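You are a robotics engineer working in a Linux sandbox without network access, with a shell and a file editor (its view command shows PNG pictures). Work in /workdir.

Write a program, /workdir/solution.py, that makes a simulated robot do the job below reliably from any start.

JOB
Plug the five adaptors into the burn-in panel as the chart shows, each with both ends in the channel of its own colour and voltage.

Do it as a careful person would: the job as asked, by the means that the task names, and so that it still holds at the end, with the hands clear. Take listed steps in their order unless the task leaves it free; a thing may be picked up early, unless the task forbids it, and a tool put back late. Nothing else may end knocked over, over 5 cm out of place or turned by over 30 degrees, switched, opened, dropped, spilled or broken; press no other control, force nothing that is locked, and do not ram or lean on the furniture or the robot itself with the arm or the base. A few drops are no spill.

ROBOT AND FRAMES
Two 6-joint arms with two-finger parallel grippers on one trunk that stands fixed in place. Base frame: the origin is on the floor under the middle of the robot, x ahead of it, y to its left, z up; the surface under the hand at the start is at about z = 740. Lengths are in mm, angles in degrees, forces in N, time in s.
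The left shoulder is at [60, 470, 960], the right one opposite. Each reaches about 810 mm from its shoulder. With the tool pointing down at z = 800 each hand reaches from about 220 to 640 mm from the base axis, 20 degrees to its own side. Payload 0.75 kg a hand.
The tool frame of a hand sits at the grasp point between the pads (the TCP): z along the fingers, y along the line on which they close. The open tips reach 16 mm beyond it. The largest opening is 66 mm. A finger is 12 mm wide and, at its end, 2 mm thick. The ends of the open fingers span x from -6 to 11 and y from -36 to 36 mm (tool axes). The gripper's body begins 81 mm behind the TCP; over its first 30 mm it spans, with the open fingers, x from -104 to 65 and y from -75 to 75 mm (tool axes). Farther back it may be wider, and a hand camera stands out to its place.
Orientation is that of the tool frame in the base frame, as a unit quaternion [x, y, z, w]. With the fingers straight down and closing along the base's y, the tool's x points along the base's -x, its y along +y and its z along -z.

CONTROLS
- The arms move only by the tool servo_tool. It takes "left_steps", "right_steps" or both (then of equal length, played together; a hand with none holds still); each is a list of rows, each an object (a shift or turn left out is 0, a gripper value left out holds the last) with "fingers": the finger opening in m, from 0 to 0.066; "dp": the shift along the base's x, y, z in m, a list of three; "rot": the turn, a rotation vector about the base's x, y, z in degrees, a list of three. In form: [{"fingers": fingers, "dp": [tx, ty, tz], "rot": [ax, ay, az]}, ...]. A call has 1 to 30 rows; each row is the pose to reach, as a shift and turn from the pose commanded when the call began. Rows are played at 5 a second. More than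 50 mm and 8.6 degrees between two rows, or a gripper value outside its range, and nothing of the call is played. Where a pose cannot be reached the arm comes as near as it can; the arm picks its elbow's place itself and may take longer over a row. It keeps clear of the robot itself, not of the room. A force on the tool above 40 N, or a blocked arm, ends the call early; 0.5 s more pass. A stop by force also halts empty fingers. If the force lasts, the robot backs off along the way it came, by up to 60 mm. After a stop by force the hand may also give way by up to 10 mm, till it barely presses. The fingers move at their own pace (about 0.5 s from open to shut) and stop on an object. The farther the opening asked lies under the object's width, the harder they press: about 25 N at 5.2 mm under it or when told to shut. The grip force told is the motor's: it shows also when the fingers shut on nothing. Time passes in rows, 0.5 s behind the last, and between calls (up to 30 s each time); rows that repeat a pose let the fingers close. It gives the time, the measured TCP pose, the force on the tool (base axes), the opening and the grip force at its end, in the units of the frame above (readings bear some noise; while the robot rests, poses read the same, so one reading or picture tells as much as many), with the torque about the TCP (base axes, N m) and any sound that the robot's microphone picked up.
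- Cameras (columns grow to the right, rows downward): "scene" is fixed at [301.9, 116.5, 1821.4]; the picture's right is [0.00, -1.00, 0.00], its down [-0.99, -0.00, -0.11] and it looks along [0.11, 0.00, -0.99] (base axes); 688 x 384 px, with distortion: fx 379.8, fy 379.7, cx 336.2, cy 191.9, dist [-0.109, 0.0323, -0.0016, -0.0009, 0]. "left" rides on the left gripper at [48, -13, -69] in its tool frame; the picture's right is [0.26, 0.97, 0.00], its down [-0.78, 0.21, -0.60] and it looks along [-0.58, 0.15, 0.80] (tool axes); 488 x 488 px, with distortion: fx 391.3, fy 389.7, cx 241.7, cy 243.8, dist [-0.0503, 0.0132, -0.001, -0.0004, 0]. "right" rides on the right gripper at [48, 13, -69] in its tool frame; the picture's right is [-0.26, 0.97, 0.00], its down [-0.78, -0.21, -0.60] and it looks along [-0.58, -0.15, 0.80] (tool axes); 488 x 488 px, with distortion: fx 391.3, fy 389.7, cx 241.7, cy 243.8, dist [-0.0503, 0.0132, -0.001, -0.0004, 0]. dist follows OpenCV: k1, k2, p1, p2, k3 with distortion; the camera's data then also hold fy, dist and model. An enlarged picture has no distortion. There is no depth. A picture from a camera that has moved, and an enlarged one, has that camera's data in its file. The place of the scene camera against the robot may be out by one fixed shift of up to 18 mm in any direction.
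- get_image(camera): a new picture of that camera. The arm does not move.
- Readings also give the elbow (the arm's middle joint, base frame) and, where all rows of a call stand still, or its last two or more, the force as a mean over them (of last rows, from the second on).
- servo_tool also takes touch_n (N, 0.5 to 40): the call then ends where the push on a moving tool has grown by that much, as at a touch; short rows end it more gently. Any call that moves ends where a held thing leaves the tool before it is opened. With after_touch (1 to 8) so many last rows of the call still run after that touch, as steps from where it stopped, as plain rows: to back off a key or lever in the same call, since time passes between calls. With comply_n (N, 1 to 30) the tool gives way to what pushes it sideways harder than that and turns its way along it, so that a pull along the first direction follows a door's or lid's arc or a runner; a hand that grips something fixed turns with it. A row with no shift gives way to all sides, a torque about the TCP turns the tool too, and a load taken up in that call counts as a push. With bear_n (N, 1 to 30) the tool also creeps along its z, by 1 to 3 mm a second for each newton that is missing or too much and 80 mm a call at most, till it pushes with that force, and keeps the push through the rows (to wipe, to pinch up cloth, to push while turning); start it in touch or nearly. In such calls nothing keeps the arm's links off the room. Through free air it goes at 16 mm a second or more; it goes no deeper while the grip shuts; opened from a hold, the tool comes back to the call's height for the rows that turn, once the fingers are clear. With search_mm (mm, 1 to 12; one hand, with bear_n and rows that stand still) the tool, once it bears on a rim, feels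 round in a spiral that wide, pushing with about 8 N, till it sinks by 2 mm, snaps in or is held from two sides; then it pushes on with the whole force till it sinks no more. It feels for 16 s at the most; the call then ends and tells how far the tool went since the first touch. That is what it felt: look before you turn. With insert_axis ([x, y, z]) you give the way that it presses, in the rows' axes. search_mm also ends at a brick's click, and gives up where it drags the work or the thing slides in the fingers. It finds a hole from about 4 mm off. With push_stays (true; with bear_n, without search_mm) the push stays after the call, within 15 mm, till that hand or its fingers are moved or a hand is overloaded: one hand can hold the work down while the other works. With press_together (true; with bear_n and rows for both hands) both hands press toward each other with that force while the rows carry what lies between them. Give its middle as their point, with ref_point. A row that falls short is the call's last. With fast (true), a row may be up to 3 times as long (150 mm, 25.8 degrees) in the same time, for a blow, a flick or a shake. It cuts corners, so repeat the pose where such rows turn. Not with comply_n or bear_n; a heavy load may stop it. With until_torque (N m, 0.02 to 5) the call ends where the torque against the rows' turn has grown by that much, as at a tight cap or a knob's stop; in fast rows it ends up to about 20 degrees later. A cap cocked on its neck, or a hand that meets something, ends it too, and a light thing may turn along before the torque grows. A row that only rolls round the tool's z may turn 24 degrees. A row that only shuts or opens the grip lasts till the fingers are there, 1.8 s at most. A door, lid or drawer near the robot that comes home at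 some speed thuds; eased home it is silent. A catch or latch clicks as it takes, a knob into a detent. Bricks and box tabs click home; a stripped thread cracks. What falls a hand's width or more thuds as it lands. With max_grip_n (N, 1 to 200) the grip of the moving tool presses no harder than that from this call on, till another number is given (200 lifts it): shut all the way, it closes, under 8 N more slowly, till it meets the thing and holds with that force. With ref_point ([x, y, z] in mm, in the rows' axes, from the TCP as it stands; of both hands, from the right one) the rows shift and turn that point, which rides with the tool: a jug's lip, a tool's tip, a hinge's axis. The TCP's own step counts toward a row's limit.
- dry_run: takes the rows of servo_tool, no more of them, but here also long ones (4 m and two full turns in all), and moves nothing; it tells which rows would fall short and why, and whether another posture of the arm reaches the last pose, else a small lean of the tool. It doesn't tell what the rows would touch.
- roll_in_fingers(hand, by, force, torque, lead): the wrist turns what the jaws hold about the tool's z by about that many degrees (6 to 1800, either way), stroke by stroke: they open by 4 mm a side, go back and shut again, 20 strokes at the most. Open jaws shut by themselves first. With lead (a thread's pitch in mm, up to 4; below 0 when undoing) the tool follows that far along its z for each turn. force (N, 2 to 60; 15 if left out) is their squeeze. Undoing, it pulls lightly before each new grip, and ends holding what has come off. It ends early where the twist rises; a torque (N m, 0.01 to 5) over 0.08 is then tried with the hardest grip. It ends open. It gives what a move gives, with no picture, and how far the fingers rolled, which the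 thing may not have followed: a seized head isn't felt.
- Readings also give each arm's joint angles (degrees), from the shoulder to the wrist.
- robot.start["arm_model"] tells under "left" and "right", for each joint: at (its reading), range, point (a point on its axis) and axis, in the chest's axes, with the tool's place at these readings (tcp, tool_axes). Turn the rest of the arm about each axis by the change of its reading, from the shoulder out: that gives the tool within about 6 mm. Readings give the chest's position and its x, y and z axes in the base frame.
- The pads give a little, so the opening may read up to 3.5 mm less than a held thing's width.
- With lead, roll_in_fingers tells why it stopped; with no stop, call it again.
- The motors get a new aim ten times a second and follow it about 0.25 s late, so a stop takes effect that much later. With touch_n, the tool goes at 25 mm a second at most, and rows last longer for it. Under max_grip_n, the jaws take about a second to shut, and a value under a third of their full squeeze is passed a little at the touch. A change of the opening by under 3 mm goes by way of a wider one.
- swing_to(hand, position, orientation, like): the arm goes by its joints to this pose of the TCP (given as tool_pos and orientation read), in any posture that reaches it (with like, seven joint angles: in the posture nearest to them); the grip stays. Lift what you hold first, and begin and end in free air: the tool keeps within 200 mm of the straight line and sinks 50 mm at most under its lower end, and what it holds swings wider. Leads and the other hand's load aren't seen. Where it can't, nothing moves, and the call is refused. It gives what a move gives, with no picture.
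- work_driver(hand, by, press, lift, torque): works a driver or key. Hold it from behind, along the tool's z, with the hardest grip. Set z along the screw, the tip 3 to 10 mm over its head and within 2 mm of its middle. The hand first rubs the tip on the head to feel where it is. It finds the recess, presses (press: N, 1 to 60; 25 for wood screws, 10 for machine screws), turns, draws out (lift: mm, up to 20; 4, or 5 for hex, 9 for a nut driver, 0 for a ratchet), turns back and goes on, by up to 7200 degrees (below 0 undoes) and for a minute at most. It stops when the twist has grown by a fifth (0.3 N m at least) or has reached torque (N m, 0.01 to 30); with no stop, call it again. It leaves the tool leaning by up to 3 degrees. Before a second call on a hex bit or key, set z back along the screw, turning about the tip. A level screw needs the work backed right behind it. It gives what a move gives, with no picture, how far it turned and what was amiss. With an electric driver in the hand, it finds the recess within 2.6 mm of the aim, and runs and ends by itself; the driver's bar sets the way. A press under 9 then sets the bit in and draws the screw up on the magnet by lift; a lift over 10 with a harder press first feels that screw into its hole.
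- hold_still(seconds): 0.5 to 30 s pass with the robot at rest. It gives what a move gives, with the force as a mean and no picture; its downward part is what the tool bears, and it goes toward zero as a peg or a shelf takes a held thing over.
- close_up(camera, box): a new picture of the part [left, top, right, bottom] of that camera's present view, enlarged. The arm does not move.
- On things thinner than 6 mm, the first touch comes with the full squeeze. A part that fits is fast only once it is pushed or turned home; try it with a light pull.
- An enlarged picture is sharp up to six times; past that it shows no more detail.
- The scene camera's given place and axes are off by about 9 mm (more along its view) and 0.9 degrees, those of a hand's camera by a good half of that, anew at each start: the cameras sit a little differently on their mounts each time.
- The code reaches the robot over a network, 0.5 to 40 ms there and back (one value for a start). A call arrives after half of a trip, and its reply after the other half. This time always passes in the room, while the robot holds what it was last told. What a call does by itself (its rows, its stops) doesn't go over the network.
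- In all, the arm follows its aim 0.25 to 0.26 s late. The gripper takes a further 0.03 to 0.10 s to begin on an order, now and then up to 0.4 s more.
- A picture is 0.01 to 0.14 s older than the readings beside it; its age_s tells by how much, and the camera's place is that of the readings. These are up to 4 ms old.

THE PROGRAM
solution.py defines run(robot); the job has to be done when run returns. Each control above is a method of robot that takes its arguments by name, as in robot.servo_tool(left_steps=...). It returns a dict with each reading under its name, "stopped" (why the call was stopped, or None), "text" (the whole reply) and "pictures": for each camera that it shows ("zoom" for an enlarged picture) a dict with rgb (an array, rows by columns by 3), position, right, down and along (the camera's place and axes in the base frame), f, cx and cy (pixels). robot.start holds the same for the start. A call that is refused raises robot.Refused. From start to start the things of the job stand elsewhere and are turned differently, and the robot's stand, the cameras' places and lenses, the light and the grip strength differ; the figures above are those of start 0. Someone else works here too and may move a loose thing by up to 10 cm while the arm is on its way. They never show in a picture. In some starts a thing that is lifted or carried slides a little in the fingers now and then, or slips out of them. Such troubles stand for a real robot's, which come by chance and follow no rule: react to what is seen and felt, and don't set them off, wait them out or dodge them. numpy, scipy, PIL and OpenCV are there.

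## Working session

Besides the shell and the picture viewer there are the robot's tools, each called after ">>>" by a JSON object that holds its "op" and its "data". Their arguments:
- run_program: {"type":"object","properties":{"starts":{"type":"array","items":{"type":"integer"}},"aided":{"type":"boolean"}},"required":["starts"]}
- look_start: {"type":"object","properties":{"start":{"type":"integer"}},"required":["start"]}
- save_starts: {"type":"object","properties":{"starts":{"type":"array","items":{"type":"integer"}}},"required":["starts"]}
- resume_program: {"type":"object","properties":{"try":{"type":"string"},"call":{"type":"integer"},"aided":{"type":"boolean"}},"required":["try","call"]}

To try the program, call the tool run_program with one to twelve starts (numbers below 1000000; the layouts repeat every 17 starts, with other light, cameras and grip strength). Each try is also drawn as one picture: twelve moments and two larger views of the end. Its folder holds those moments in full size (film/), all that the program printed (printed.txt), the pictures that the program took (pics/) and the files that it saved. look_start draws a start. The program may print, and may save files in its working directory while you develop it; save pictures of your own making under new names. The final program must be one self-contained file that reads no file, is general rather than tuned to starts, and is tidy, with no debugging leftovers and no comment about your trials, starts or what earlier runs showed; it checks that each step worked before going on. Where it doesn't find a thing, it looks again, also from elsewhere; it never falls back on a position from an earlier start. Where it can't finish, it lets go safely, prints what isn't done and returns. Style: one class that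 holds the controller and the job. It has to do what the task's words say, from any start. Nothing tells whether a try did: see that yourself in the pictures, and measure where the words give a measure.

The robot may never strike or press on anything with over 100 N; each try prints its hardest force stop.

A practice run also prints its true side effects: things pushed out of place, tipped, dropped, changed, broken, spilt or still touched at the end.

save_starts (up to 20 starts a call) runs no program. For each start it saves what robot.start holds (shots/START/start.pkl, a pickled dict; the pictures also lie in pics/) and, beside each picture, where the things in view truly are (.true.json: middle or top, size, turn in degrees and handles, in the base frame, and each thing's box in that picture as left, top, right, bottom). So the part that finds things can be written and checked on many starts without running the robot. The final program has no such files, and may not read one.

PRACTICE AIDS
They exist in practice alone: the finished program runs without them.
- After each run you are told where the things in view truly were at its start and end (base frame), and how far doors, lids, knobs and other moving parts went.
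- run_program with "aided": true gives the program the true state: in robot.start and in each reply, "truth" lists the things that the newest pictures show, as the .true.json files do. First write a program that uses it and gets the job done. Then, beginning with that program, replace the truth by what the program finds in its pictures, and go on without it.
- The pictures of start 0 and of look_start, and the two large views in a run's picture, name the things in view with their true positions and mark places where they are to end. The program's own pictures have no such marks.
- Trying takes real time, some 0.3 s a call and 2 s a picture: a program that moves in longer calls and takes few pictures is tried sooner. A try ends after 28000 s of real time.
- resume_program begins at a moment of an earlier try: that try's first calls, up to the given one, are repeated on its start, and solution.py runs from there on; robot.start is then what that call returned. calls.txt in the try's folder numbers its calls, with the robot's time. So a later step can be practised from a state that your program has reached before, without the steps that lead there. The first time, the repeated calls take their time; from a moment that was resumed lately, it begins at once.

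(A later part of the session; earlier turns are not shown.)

```bash
cd /workdir/dev; wc -l core.py job.py debug.py; cat job.py
```

```text
  733 core.py
  819 job.py
   58 debug.py
 1610 total


# ---------------------------------------------------------------- the robot and the job

class Job:
    """A plug is named by (colour, kind).  A step that goes wrong raises RuntimeError, and is tried anew."""

    def __init__(self, robot):
        self.robot, self.reading = robot, dict(robot.start)
        self.arms = {hand: self.arm_model(hand) for hand in HANDS}
        self.places = {}                    # where the loose plugs lie
        self.hints = {}                     # the y near which a plug went missing
        self.plugged = set()
        self.tries = dict.fromkeys(self.loose(), 0)
        self.failures = dict.fromkeys(self.loose(), 0)
        self.setbacks = 0                   # in the work now in hand
        self.snapped = False                # whether the plug in hand was heard to snap home
        self.cleared = set()                # channels whose lane has been made free
        self.table = np.full((*MAP.shape, 3), -1, np.float32)      # its tints, as last seen

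    # ------------------------------------------------------------ where the hands are

    def arm_model(self, hand):
        told, chest = self.reading["arm_model"][hand], np.array(self.reading["chest position"], float)
        axes = np.array(told["axis"], float)[JOINTS]
        tool = frame(told["tcp"] + chest, Rotation.from_matrix(np.array(told["tool_axes"]).T).as_matrix())
        return SimpleNamespace(
            at=np.radians(told["at"])[JOINTS], limits=np.array(told["range"], float)[JOINTS], tool=tool,
            points=np.array(told["point"])[JOINTS] + chest, axes=axes / norm(axes, axis=1)[:, None],
            side=1 if hand == "left" else -1, slack=np.zeros(6), offset=np.zeros(3), skew=np.eye(3),
            anchored_at=None, mount=None, grey=None, plug=None, held=None)

    def forward(self, hand, joints):
        """The tool's pose in the base frame at these joint angles, and its Jacobian."""
        arm, pose, axes, points = self.arms[hand], np.eye(4), [], []
        for axis, point, angle in zip(arm.axes, arm.points, joints - arm.at):
            axes.append(pose[:3, :3] @ axis)
            points.append(carry(pose, point))
            rotation = turn(np.degrees(angle) * axis)
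            pose = pose @ frame(point - rotation @ point, rotation)
        pose = pose @ arm.tool
        return pose, np.vstack([np.cross(axes, pose[:3, 3] - points).T, np.transpose(axes)])

    def inverse(self, hand, tool, joints):
        """The joint angles near the given ones that reach the tool's pose, and how far they miss it."""
        for _ in range(30):
            pose, jacobian = self.forward(hand, joints)
            change, miss = joint_step(jacobian, pose, tool)
            if miss < 0.02:
                break
            joints = joints + change * min(1, 0.4 / abs(change).max())
        return joints, miss

    def tool(self, hand):
        return frame(self.reading[hand + "_tool_pos"], Rotation.from_quat(self.reading[hand + "_orientation"]).as_matrix())

    def joints(self, hand):
        return self.inverse(hand, self.tool(hand), np.radians(self.reading[hand + "_joint angles"])[JOINTS])[0]

    def opening(self, hand):
        return self.reading[hand + "_gripper_width"]

    def pose(self, hand):
        """The hand's frame: what the motors read, put right by what the camera last saw."""
        arm = self.arms[hand]
        return frame(arm.offset) @ self.tool(hand) @ frame(TIPS, arm.skew)

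    def tool_for(self, hand, pose):
        arm = self.arms[hand]
        return frame(-arm.offset) @ pose @ inv(frame(TIPS, arm.skew))

    def anchor(self, hand, camera):
        arm = self.arms[hand]
        true, read = camera @ inv(arm.mount), self.tool(hand) @ frame(TIPS)
        arm.offset, arm.skew = true[:3, 3] - read[:3, 3], read[:3, :3].T @ true[:3, :3]
        arm.anchored_at = self.tool(hand)

    # ------------------------------------------------------------ moving

    def servo(self, hand, rows):
        reply = self.robot.servo_tool(**{hand + "_steps": rows})
        self.reading.update(reply)
        self.snapped |= "snap" in str(reply.get("heard"))
        arm = self.arms[hand]
        if arm.plug and self.opening(hand) < SHAPES[arm.plug[1]].half_width:
            if self.depth(hand)[0] > 3 and norm(self.depth(hand)[1:]) < 8:
                self.plugged.add(arm.plug)                                  # it may hang there; it is checked later
            self.hints[arm.plug], arm.plug = self.pose(hand)[1, 3], None
            arm.slack = 0 * arm.slack
            raise RuntimeError("the plug slipped out of the fingers")
        if self.reading["stopped"]:
            arm.slack = 0 * arm.slack
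            raise RuntimeError(self.reading["stopped"])

    def grip(self, hand, opening):
        self.servo(hand, [{"fingers": opening / 1000}] * 2)

    def move(self, hand, *poses, fingers=None, push=None):
        """Moves through the poses.  Each joint is aimed past the last by its friction, and by what it
        yields under a push (N) toward the panel; slack is how far its aim lies from where it is."""
        arm, joints = self.arms[hand], self.joints(hand)
        path = [self.tool(hand), *(self.tool_for(hand, pose) for pose in poses)]
        goal = self.inverse(hand, path[-1], joints)[0]
        jacobian = self.forward(hand, goal)[1]
        last_leg, band = joint_step(jacobian, *path[-2:])[0], STICK_BAND + LOAD_BAND * abs(jacobian[2])
        aim = goal + np.where(abs(last_leg) > band / 15, np.sign(last_leg) * band, np.clip(arm.slack, -band, band) / 2)
        aim += jacobian[0] * (push or 0) / STIFFNESS
        path[0], path[-1] = self.forward(hand, joints + arm.slack)[0], self.forward(hand, aim)[0]
        rows = rows_along(path, 8 if push is not None else 14 if poses[-1][2, 3] < 15 else 22 if arm.plug else 36)
        if fingers is not None:
            rows[len(rows) // 2]["fingers"] = fingers / 1000
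        self.servo(hand, rows)
        arrived = self.joints(hand)
        arm.slack = aim - arrived
        if push is None:
            moved, play = last_leg + arrived - goal, band + np.radians(0.2)
            slid = ramp(np.degrees(abs(moved)), 0.05, 0.25) * (0.3 + 0.4 * ramp(np.degrees(abs(arrived - joints).max()), 2, 10))
            arm.slack = np.clip(arm.slack + slid * (np.sign(moved) * band - arm.slack), -play, play)
            if norm((self.pose(hand) - poses[-1])[:3, 3]) > 45:
                raise RuntimeError("the hand did not get there")

    def settle(self, hand, pose, tolerance, tries=4):
        for _ in range(tries):
            if (abs(self.pose(hand)[:3, 3] - pose[:3, 3]) < tolerance).all():
                break
            self.move(hand, pose)

    def come_down(self, hand, pose, tolerance):
        """Lowers the fingers to the table, but does not press on what they may land on."""
        for most in (15, 9, 9, 9):
            self.settle(hand, pose, tolerance, 1)
            if self.pose(hand)[2, 3] > pose[2, 3] + most:
                raise RuntimeError("something is in the way of the fingers")

    def travel(self, hand, pose, fingers=None):
        """Goes to the pose over the top of all plugs and leads.  Wide turns are made away from the panel."""
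        def above(pose):
            x, y, z = pose[:3, 3]
            return frame((min(x, -60), y, max(z, CRUISE)), pose[:3, :3])

        here = self.pose(hand)
        wide = norm(turn_of(pose @ inv(here))) > 30 and max(abs(heading(here)), abs(heading(pose))) > 70
        if wide:
            self.move(hand, above(here), frame((-160, (here + pose)[1, 3] / 2, CRUISE + 20), attitude(0, 10)))
            here = self.pose(hand)
        far = wide or norm((here - pose)[:2, 3]) > 30
        self.move(hand, *(above(end) for end in (here, pose) if far and end[2, 3] < CRUISE), pose, fingers=fingers)

    def rest(self, hand):
        pose = frame((-200, 270 if hand == "left" else -420, 190), attitude(0, 0))
        if norm((self.pose(hand) - pose)[:3, 3]) > 40:
            self.travel(hand, pose, OPEN)

    def swing(self, hand, tool, joints):
        """Goes by the joints to a pose of the tool, in the posture nearest to these angles (degrees)."""
        self.reading.update(self.robot.swing_to(hand=hand, position=tool[:3, 3].tolist(), like=np.insert(joints, 2, 0).tolist(),
                                                orientation=Rotation.from_matrix(tool[:3, :3]).as_quat().tolist()))
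        self.arms[hand].slack = np.zeros(6)

    def bend_elbow(self, hand):
        """Bends an elbow that is nearly straight.  If it folds the wrong way, a nod of the tool at full stretch takes it across."""
        for elbow, nod in 3 * ((2 * LEAST_ELBOW, 0), (STRAIGHT_ELBOW, -14), (STRAIGHT_ELBOW, 14)) + ((2 * LEAST_ELBOW, 0),):
            joints = np.array(self.reading[hand + "_joint angles"])[JOINTS]
            if joints[2] > LEAST_ELBOW:
                break
            joints += (elbow - joints[2]) * np.array([0, -0.56, 1, 0, -0.44, 0]) + [0, 0, 0, 0, nod, 0]
            self.swing(hand, self.forward(hand, np.radians(joints))[0], joints)

    def bend_wrist(self, hand):
        """Bends a wrist down again that has locked or turned over."""
        joints = self.joints(hand)
        if wrist_bend(joints) < 5 or abs(joints[3]) > np.pi / 2:
            self.servo(hand, [{"dp": [0, 0, lift]} for lift in (0.02, 0.04, 0.06)])
            bearing = np.degrees(joints[0])
            self.swing(hand, self.tool_for(hand, frame((-170, self.pose(hand)[1, 3], 150), attitude(0, 0))),
                       [bearing, 20, 100, 0, 60, bearing])

    def give_way_to(self, hand):
        self.rest(HANDS[hand == "left"])

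    # ------------------------------------------------------------ what the arms can reach

    def strain(self, hand, pose):
        """How awkward the pose is; infinite where it is out of reach or the gripper would meet the bench."""
        arm = self.arms[hand]
        x, y, z = carry(pose, GRIPPER_BODY).T
        if abs(heading(pose)) > 115 or z.min() < 10 or np.max([-x, z - PANEL_HEIGHT, abs(y) - PANEL_HALF_WIDTH - 6], 0).min() < 3:
            return np.inf
        tool = self.tool_for(hand, pose)
        ahead, aside = (tool[:3, 3] - arm.points[0])[:2]
        bearing = -arm.side * np.degrees(np.arctan2(aside, ahead))
        joints, miss = self.inverse(hand, tool, np.radians([bearing, 35, 85, 0, 45, bearing]))
        bend, joints = wrist_bend(joints), np.degrees(joints)
        spare = np.minimum(joints - arm.limits[:, 0], arm.limits[:, 1] - joints)
        if miss > 1 or bend < 6 or joints[4] < 10 or (spare < [3, 3, LEAST_ELBOW, 90, 5, 10]).any():
            return np.inf
        return 3 * ramp(spare[1], 12, 3) + 3 * ramp(bend, 25, 5) + ramp(abs(joints[3]), 45, 85) + ramp(z.min(), 30, 10)

    def rate_holds(self, hand, plug, *places):
        """The cost of the easiest way to hold the plug in all these places, and that hold.  It changes after setbacks."""
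        best = (np.inf, None)
        for cost, hold in holds_on(plug[1], places[0], (25, 25, 15, 34)[self.setbacks % 4]):
            for place in places:
                if cost < best[0]:
                    cost += self.strain(hand, place @ hold)
            best = (cost, hold) if cost < best[0] else best
        return best

    def best_hold(self, hand, plug, *places):
        return self.rate_holds(hand, plug, *places)[1]

    def hands_for(self, y):
        """Both hands, the nearer to this y first."""
        return sorted(HANDS, key=lambda hand: abs(self.arms[hand].points[0, 1] + self.arms[hand].offset[1] - y))

    def middle(self):
        """The y that lies straight ahead of the robot, where both hands reach."""
        return np.mean([self.arms[hand].offset[1] for hand in HANDS])

    # ------------------------------------------------------------ looking

    def picture(self, hand):
        return make_view(self.robot.get_image(camera=hand)["pictures"][hand])

    def calibrate(self, hand):
        """Finds the panel, and how the camera sits on the hand."""
        arm, view = self.arms[hand], make_view(self.robot.start["pictures"][hand])
        between = np.mean([self.robot.start[each + "_tool_pos"][1] for each in HANDS])
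        for place in ((330, 130, 1020), (290, 190, 1050), (370, 120, 980), (320, 240, 1000), (270, 140, 950), None):
            rated = inv(self.tool(hand) @ frame(TIPS)) @ view.read
            view.hidden = cover(view, [(inv(rated), solid) for solid in finger_solids(OPEN, 70)], 20)
            if self.opening(hand) > OPEN - 2 and (panel := find_panel(view)):
                arm.grey = panel_grey(view, panel.camera)
                balance(view, arm.grey)
                arm.mount = find_mount(view, rated)
                if arm.mount is not None:
                    return self.anchor(hand, panel.camera)
            if place is None:
                raise RuntimeError(f"the {hand} camera does not make out the panel and its own fingers")
            self.bend_elbow(hand)
            self.move(hand, frame((place[0], between + arm.side * place[1], place[2]), attitude(0, 0)), fingers=OPEN)
            view = self.picture(hand)

    def look(self, hand):
        """Takes a picture, and puts the hand's pose right by the panel's print where enough of it shows.
        The farther the hand has gone since, the more its readings may be out."""
        arm, view = self.arms[hand], self.picture(hand)
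        view.fingers = cover(view, [(inv(arm.mount), solid) for solid in finger_solids(self.opening(hand), 70)], 4)
        view.camera = self.pose(hand) @ arm.mount
        plugs = [(socket_pose(*plug), plug[1]) for plug in self.plugged]
        plugs += [(self.pose(hand) @ arm.held, arm.plug[1])] if arm.plug else []
        view.hidden = view.fingers | cover(view, [(inv(view.camera) @ pose, SOLIDS[kind]) for pose, kind in plugs], 5)
        gone = inv(arm.anchored_at) @ self.tool(hand)
        doubt = min(6, 1 + norm(gone[:3, 3]) / 45 + norm(turn_of(gone)) / 7)
        view.panel = match_panel(view, view.camera, doubt, 0.38 * doubt)
        if view.panel.share < 0.9 and doubt < 5:
            view.panel = max(view.panel, match_panel(view, view.camera, 6, 2.5), key=lambda fit: fit.score)
        view.anchored = view.panel.count >= min(25, 8 * doubt) and view.panel.share > 0.68
        if view.anchored:
            view.camera = view.panel.camera
            self.anchor(hand, view.camera)
        if view.anchored and (grey := panel_grey(view, view.camera)) is not None:
            arm.grey = grey
            balance(view, grey)
        else:
            balance_by_table(view, arm.grey)
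        view.off_table = view.hidden | cover(view, [(inv(view.camera), PANEL_SOLID)], 1)
        uv, shown = table_pixels(view, MAP_X, MAP_Y, 2)
        shown &= sample(view.off_table, uv) == 0
        self.table[shown] = sample(view.tints, uv)[shown]
        return view

    def loose(self):
< truncated lines 279-539 >
...which it is to draw it."""
        lead, bare, ways = self.lead_behind(plug), likeness(self.table, "table"), []
        fingers = box(np.linspace(-12, 12, 13), np.linspace(-1, 1, 23) * (PINCH / 2 + 12), [0]) @ [1, 1j, 0]
        for at, askew, tilt in product(range(16, len(lead) - 5, 6), (0, -25, 25), (4, 14, 24, 34)):
            course = np.angle(lead[at - 5] - lead[at + 5], deg=True)
            yaw = course + askew - 180 * np.sign(course) * (abs(course) > 120)
            clutter = 1 - on_map(bare, lead[at] + fingers * np.exp(1j * np.radians(yaw))).mean()
            cost = abs(at - 30 - 16 * (self.setbacks % 3)) / 25 + abs(askew) / 15 + abs(yaw) / 60 + tilt / 20 + 20 * clutter
            x = max(np.clip(lead[0].real - 50, -190, -140) - abs(lead[at] - lead[0]), -260)
            goal = frame((x, np.clip(lead[0].imag, -370, 330), 8), attitude(np.clip(yaw - course, -90, 90), 4))
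            ways.append((cost, frame((lead[at].real, lead[at].imag, 0), attitude(yaw, tilt)), goal))
        best = (np.inf,)
        for (cost, pose, goal), hand in product(sorted(ways, key=lambda way: way[0]), self.hands_for(lead[0].imag)):
            if cost < best[0] and (cost := cost + self.strain(hand, pose) + min(self.strain(hand, goal), 10)) < best[0]:
                best = (cost, hand, pose, goal)
        if best[0] == np.inf:
            raise RuntimeError("neither the plug nor its lead can be reached")
        return best[1:]

    def tug(self, plug):
        """Draws a plug by its lead to where it lies in the open and points at the panel."""
        x, y, _ = self.places[plug][:3, 3]
        self.hints[plug] = y
        self.survey(y, *(BACK_VIEW if x < -170 else ()))
        hand, pose, goal = self.best_pinch(plug)
        self.give_way_to(hand)
        self.travel(hand, pose @ frame((12, 0, -68)), OPEN)
        self.look(hand)
        point = min(self.lead_behind(plug), key=lambda point: abs(point - complex(*pose[:2, 3])))
        self.places.pop(plug)
        if abs(point - complex(*pose[:2, 3])) > 14:
            raise RuntimeError("the lead is not where it was")
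        pose = frame((point.real, point.imag, 0), pose[:3, :3])
        self.move(hand, pose @ frame((0, 0, -26)), fingers=PINCH)
        self.look(hand)
        self.come_down(hand, off_the_table(pose, PINCH), (4, 3, 1.5))
        self.move(hand, frame((0, 0, -2.5)) @ self.pose(hand))
        self.grip(hand, 0)
        if self.opening(hand) < 0.6:
            raise RuntimeError("the fingers missed the lead")
        self.move(hand, frame((0, 0, 28)) @ pose, frame((15, 0, 22)) @ goal, goal)
        self.grip(hand, PINCH)
        self.survey(y)

    def fetch(self, plug):
        """Makes sure that the plug's place is known, and that a hand can take it there."""
        for _ in range(3):
            self.search(plug)
            if any(self.best_hold(hand, plug, self.places[plug]) is not None for hand in HANDS):
                return
            self.tug(plug)
        raise RuntimeError("no hand can take the plug where it lies")

    def shift(self, plug, area, taker=None, lanes=()):
        """Lays a plug down in the area; with a taker, where that hand can take it on to its socket.
        An adaptor on its side is laid down rolled so far that it tips flat."""
        self.fetch(plug)
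        place = self.places[plug]
        rolls = sorted((42, 138), reverse=self.tries[plug] % 2 == 0) if on_its_side(place) else [0]
        costs = {hand: self.rate_holds(hand, plug, place)[0] for hand in self.hands_for(place[1, 3])}
        hands = sorted((hand for hand in costs if costs[hand] < np.inf), key=lambda hand: costs[hand] > 4)
        for yaws, wanted_by in (((0, -15, 15, -30, 30), taker), ((0, -30, 30, -60, 60), None), ((-85, 85), None)):
            for hand, roll in product(hands, rolls):
                def usable(spot):
                    return (not wanted_by or self.best_hold(wanted_by, plug, rolled(spot, -roll), socket_pose(*plug)) is not None) \
                        and self.best_hold(hand, plug, place, spot) is not None

                if (spot := self.free_spot(plug, area, usable, lanes, yaws, roll)) is not None:
                    self.pick_up(hand, plug, self.best_hold(hand, plug, place, spot))
                    return self.lay_down(hand, spot)
        self.places.pop(plug)
        raise RuntimeError("no hand can move the plug from where it lies")

    def in_lane(self, y, margin=14):
        """The colours of the loose plugs that lie in a lane along this y."""
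        return {colour for (colour, kind), place in self.places.items()
                if abs(middle_of(kind, place)[1] - y) < 30 + SHAPES[kind].half_width + margin}

    def free_side(self, colour):
        """To which side (1 left, -1 right, 0 neither) what lies in the channel's lane can be moved."""
        in_the_way = self.in_lane(lane(colour)) - {colour}
        for side in (-1, 1):
            y = lane(colour) + side * CHANNEL_PITCH
            if len(in_the_way) == 1 and not self.in_lane(y, 0) - in_the_way and all(lane(done) != y for done, _ in self.plugged):
                return side
        return 0

    def clear_lane(self, colour):
        """Moves another adaptor from under the place where this one's lead will hang."""
        side = self.free_side(colour)
        for other in self.in_lane(lane(colour)) - {colour} if side else ():
            self.survey(lane(colour) + side * 60)
            for kind in sorted(SHAPES, key=lambda kind: -side * SHAPES[kind].socket):
                y = lane(colour) + side * 100 + SHAPES[kind].socket
                if (other, kind) in self.places and side * (y - self.places[other, kind][1, 3]) > 10:
                    self.shift((other, kind), Area(y), lanes=[colour])

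    # ------------------------------------------------------------ parting leads that are linked like a chain

    def lead(self, colour):
        """The lead's course on the table, or None where it has not been seen from end to end."""
        for kind in SHAPES:
            self.search((colour, kind))
        start, end = (tail_of(kind, self.places[colour, kind]) for kind in SHAPES)
        lead = trace_lead(self.table, colour, start, abs(MAP - end) < 1)
        return lead if abs(abs(np.diff(lead)).sum() - LEAD_LENGTH) < 35 else None

    def view_lead(self, colour):
        for kind in SHAPES:
            self.search((colour, kind))
        y = np.mean([carry(self.places[colour, kind], (-170, 0, 0))[1] for kind in SHAPES])
        for aside, view in ((0, BACK_VIEW), (0, (-280, 205, -28)), (70, BACK_VIEW), (-70, BACK_VIEW)):
            self.survey(y + aside, *view)
            if self.lead(colour) is not None:
                break

    def ends_to_swap(self, pair):
        """The two plugs which part the leads when they are carried round each other; None for leads that are not linked."""
        leads = [self.lead(colour) for colour in pair]
        if any(lead is None for lead in leads):
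            return None
        labels = dict(zip(product(pair, SHAPES), end_labels(*crossings_of(self.table, pair, leads))))
        ends = sorted(labels, key=lambda plug: middle_of(plug[1], self.places[plug])[1])
        row = [labels[plug] for plug in ends]
        link, _, first, second = min((round(link_after(row, i, j), 3), abs(i - j), i, j) for i, j in permutations(range(4), 2))
        return (ends[first], ends[second]) if ends[0][0] == ends[1][0] and link < abs(row[0] - row[1]) - 0.01 else None

    def carry_round(self, first, second):
        """Lays the first plug beyond the second and the second beyond the first, then puts both back."""
        def area(plug, yaw, ahead, left):
            x, y, _ = middle_of(plug[1], self.places[plug])
            return Area(y, x, yaw, ahead, sorted(left))

        def beyond(plug, other):
            self.search(other)
            self.shift(plug, area(other, homes[second].yaw, (-72, 30), (30 * side, 160 * side)))

        homes = {plug: area(plug, angles_of(self.places[plug])[0], (-66, 13), (-12, 13)) for plug in (first, second)}
        side = np.sign(homes[second].y - homes[first].y)
        for step, plug, where in ((beyond, first, second), (beyond, second, first), *((self.shift, *home) for home in homes.items())):
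            if not any(self.attempt(" ".join(plug), step, plug, where) for _ in range(3)):
                raise RuntimeError("the plug cannot be carried round the other")

    def part_leads(self, pair):
        for _ in range(2):
            if ends := self.ends_to_swap(pair):
                self.carry_round(*ends)
                for colour in pair:
                    self.view_lead(colour)
            else:
                break

    # ------------------------------------------------------------ the job

    def plug_in(self, plug):
        socket = socket_pose(*plug)
        hand = self.hands_for(socket[1, 3])[0]
        self.fetch(plug)
        hold = self.best_hold(hand, plug, self.places[plug], socket)
        if hold is None:
            near = self.hands_for(self.places[plug][1, 3])[0] == hand and abs(self.places[plug][1, 3] - self.middle()) > 80
            y = self.places[plug][1, 3] if near else self.middle()
            self.survey(y)
            return self.shift(plug, Area(y), hand)
        self.pick_up(hand, plug, hold)
        self.insert(hand)
        self.let_go(hand)
        self.confirm(hand, plug)
        self.setbacks = 0

    def next_plug(self, plugs):
        """An adaptor that is begun is finished first.  Lanes that have to be cleared go while there is room;
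        the lane in which the hands pass plugs to each other goes last.  The leading end goes first."""
        def rank(plug):
            colour, kind = plug
            begun = colour in self.cleared
            blocked = bool(self.in_lane(lane(colour)) - {colour})
            passing = abs(lane(colour) - self.middle()) < CHANNEL_PITCH / 2
            ys = [place[1, 3] for (other, _), place in self.places.items() if other == colour]
            way = np.sign(lane(colour) - np.mean(ys)) if ys else 1
            return not begun, passing, 1 - blocked if self.free_side(colour) or not blocked else 2, lane(colour), -way * SHAPES[kind].socket

        return min(plugs, key=rank)

    def put_away(self, hand, on_the_spot):
        """Frees the hand of its plug: where that is home it stays, else it is laid on the table."""
        arm = self.arms[hand]
        if self.snapped or arm.plug in self.plugged:
            self.plugged.add(arm.plug)
            return self.let_go(hand)
        if self.pose(hand)[0, 3] > -50 and self.pose(hand)[2, 3] > 35:
            self.draw_out(hand)
        kind, held, roll = arm.plug[1], self.pose(hand) @ arm.held, 0 if abs(arm.held[1, 1]) > 0.7 else 90
        x, y, _ = middle_of(kind, held)
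        spot = None if on_the_spot else self.free_spot(arm.plug, Area(y), lambda spot: self.strain(hand, spot @ inv(arm.held)) < np.inf,
                                                       yaws=(0, -30, 30, -85, 85), roll=roll)
        self.lay_down(hand, lying(kind, min(x, -60), y, angles_of(held)[0], 0, roll) if spot is None else spot)

    def recover(self):
        """Frees the hands and lifts them clear."""
        for hand, arm in self.arms.items():
            for on_the_spot in (False, True, False, True):
                try:
                    self.bend_elbow(hand)
                    self.bend_wrist(hand)
                    if arm.plug:
                        self.put_away(hand, on_the_spot)
                    elif self.opening(hand) < PINCH / 2:
                        self.grip(hand, PINCH)
                    if self.pose(hand)[2, 3] < 60:
                        self.move(hand, self.pose(hand) @ frame((0, 0, -68)))
                    break
                except (RuntimeError, self.robot.Refused) as trouble:
                    print(f"{hand} hand: {trouble}")

    def attempt(self, what, step, *arguments):
        try:
            step(*arguments)
            return True
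        except (RuntimeError, self.robot.Refused) as trouble:
            print(f"{what}: {trouble}")
            self.setbacks += 1
            self.recover()
            return False

    def advance(self, plug):
        if self.setbacks % 4 == 3:
            self.tug(plug)
        if plug[0] not in self.cleared and self.setbacks < 5:
            self.clear_lane(plug[0])
        self.cleared.add(plug[0])
        self.plug_in(plug)

    def check(self, plug):
        hand = self.hands_for(socket_pose(*plug)[1, 3])[0]
        self.plugged.add(plug)
        self.give_way_to(hand)
        self.travel(hand, socket_pose(*plug) @ self.best_hold(hand, plug, socket_pose(*plug)) @ frame((12, 0, -68)), OPEN)
        self.confirm(hand, plug)

    def take_stock(self):
        """Finds the plugs, and parts any leads that are linked."""
        for y in SURVEY:
            self.attempt("survey", self.survey, y)
        colours = sorted(COLOURS, key=lambda colour: self.places.get((colour, "mains"), np.eye(4))[1, 3])
        for count, colour in enumerate(colours):
            self.attempt(colour + " lead", self.view_lead, colour)
            for other in colours[max(count - 2, 0):count]:
                self.attempt(f"{colour} and {other} leads", self.part_leads, (colour, other))

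    def plug_in_all(self, tries):
        """Works on each loose plug till it has had so many tries.  One that is not on the table is sought in its socket."""
        while plugs := [plug for plug in self.loose() if self.tries[plug] < tries]:
            plug = next((plug for plug in plugs if plug not in self.places), None)
            if plug is None:
                plug = self.next_plug(plugs)
                self.tries[plug] += 1
                self.setbacks = self.failures[plug]
                self.attempt(" ".join(plug), self.advance, plug)
                self.failures[plug] = self.setbacks
            elif not self.attempt(" ".join(plug), self.search, plug):
                self.tries[plug] += TRIES
                self.attempt(" ".join(plug), self.check, plug)

    def run(self):
        try:
            for hand in HANDS:
                self.calibrate(hand)
        except (RuntimeError, self.robot.Refused) as trouble:
            return print(f"Nothing is done: {trouble}")
        self.recover()
        self.take_stock()
        for rounds in range(1, ROUNDS + 1):
            self.plug_in_all(rounds * TRIES)
            doubtful = {plug for plug in sorted(self.plugged, key=lambda plug: socket_pose(*plug)[1, 3])
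                        if not self.attempt(" ".join(plug), self.check, plug)}
            if not doubtful and not self.loose():
                break
        for hand in HANDS:
            self.attempt(hand + " hand", self.rest, hand)
        undone = sorted(doubtful.union(self.loose()))
        print("Not plugged in: " + ", ".join(map(" ".join, undone)) if undone else "All five adaptors are plugged in.")


def run(robot):
    Job(robot).run()
```

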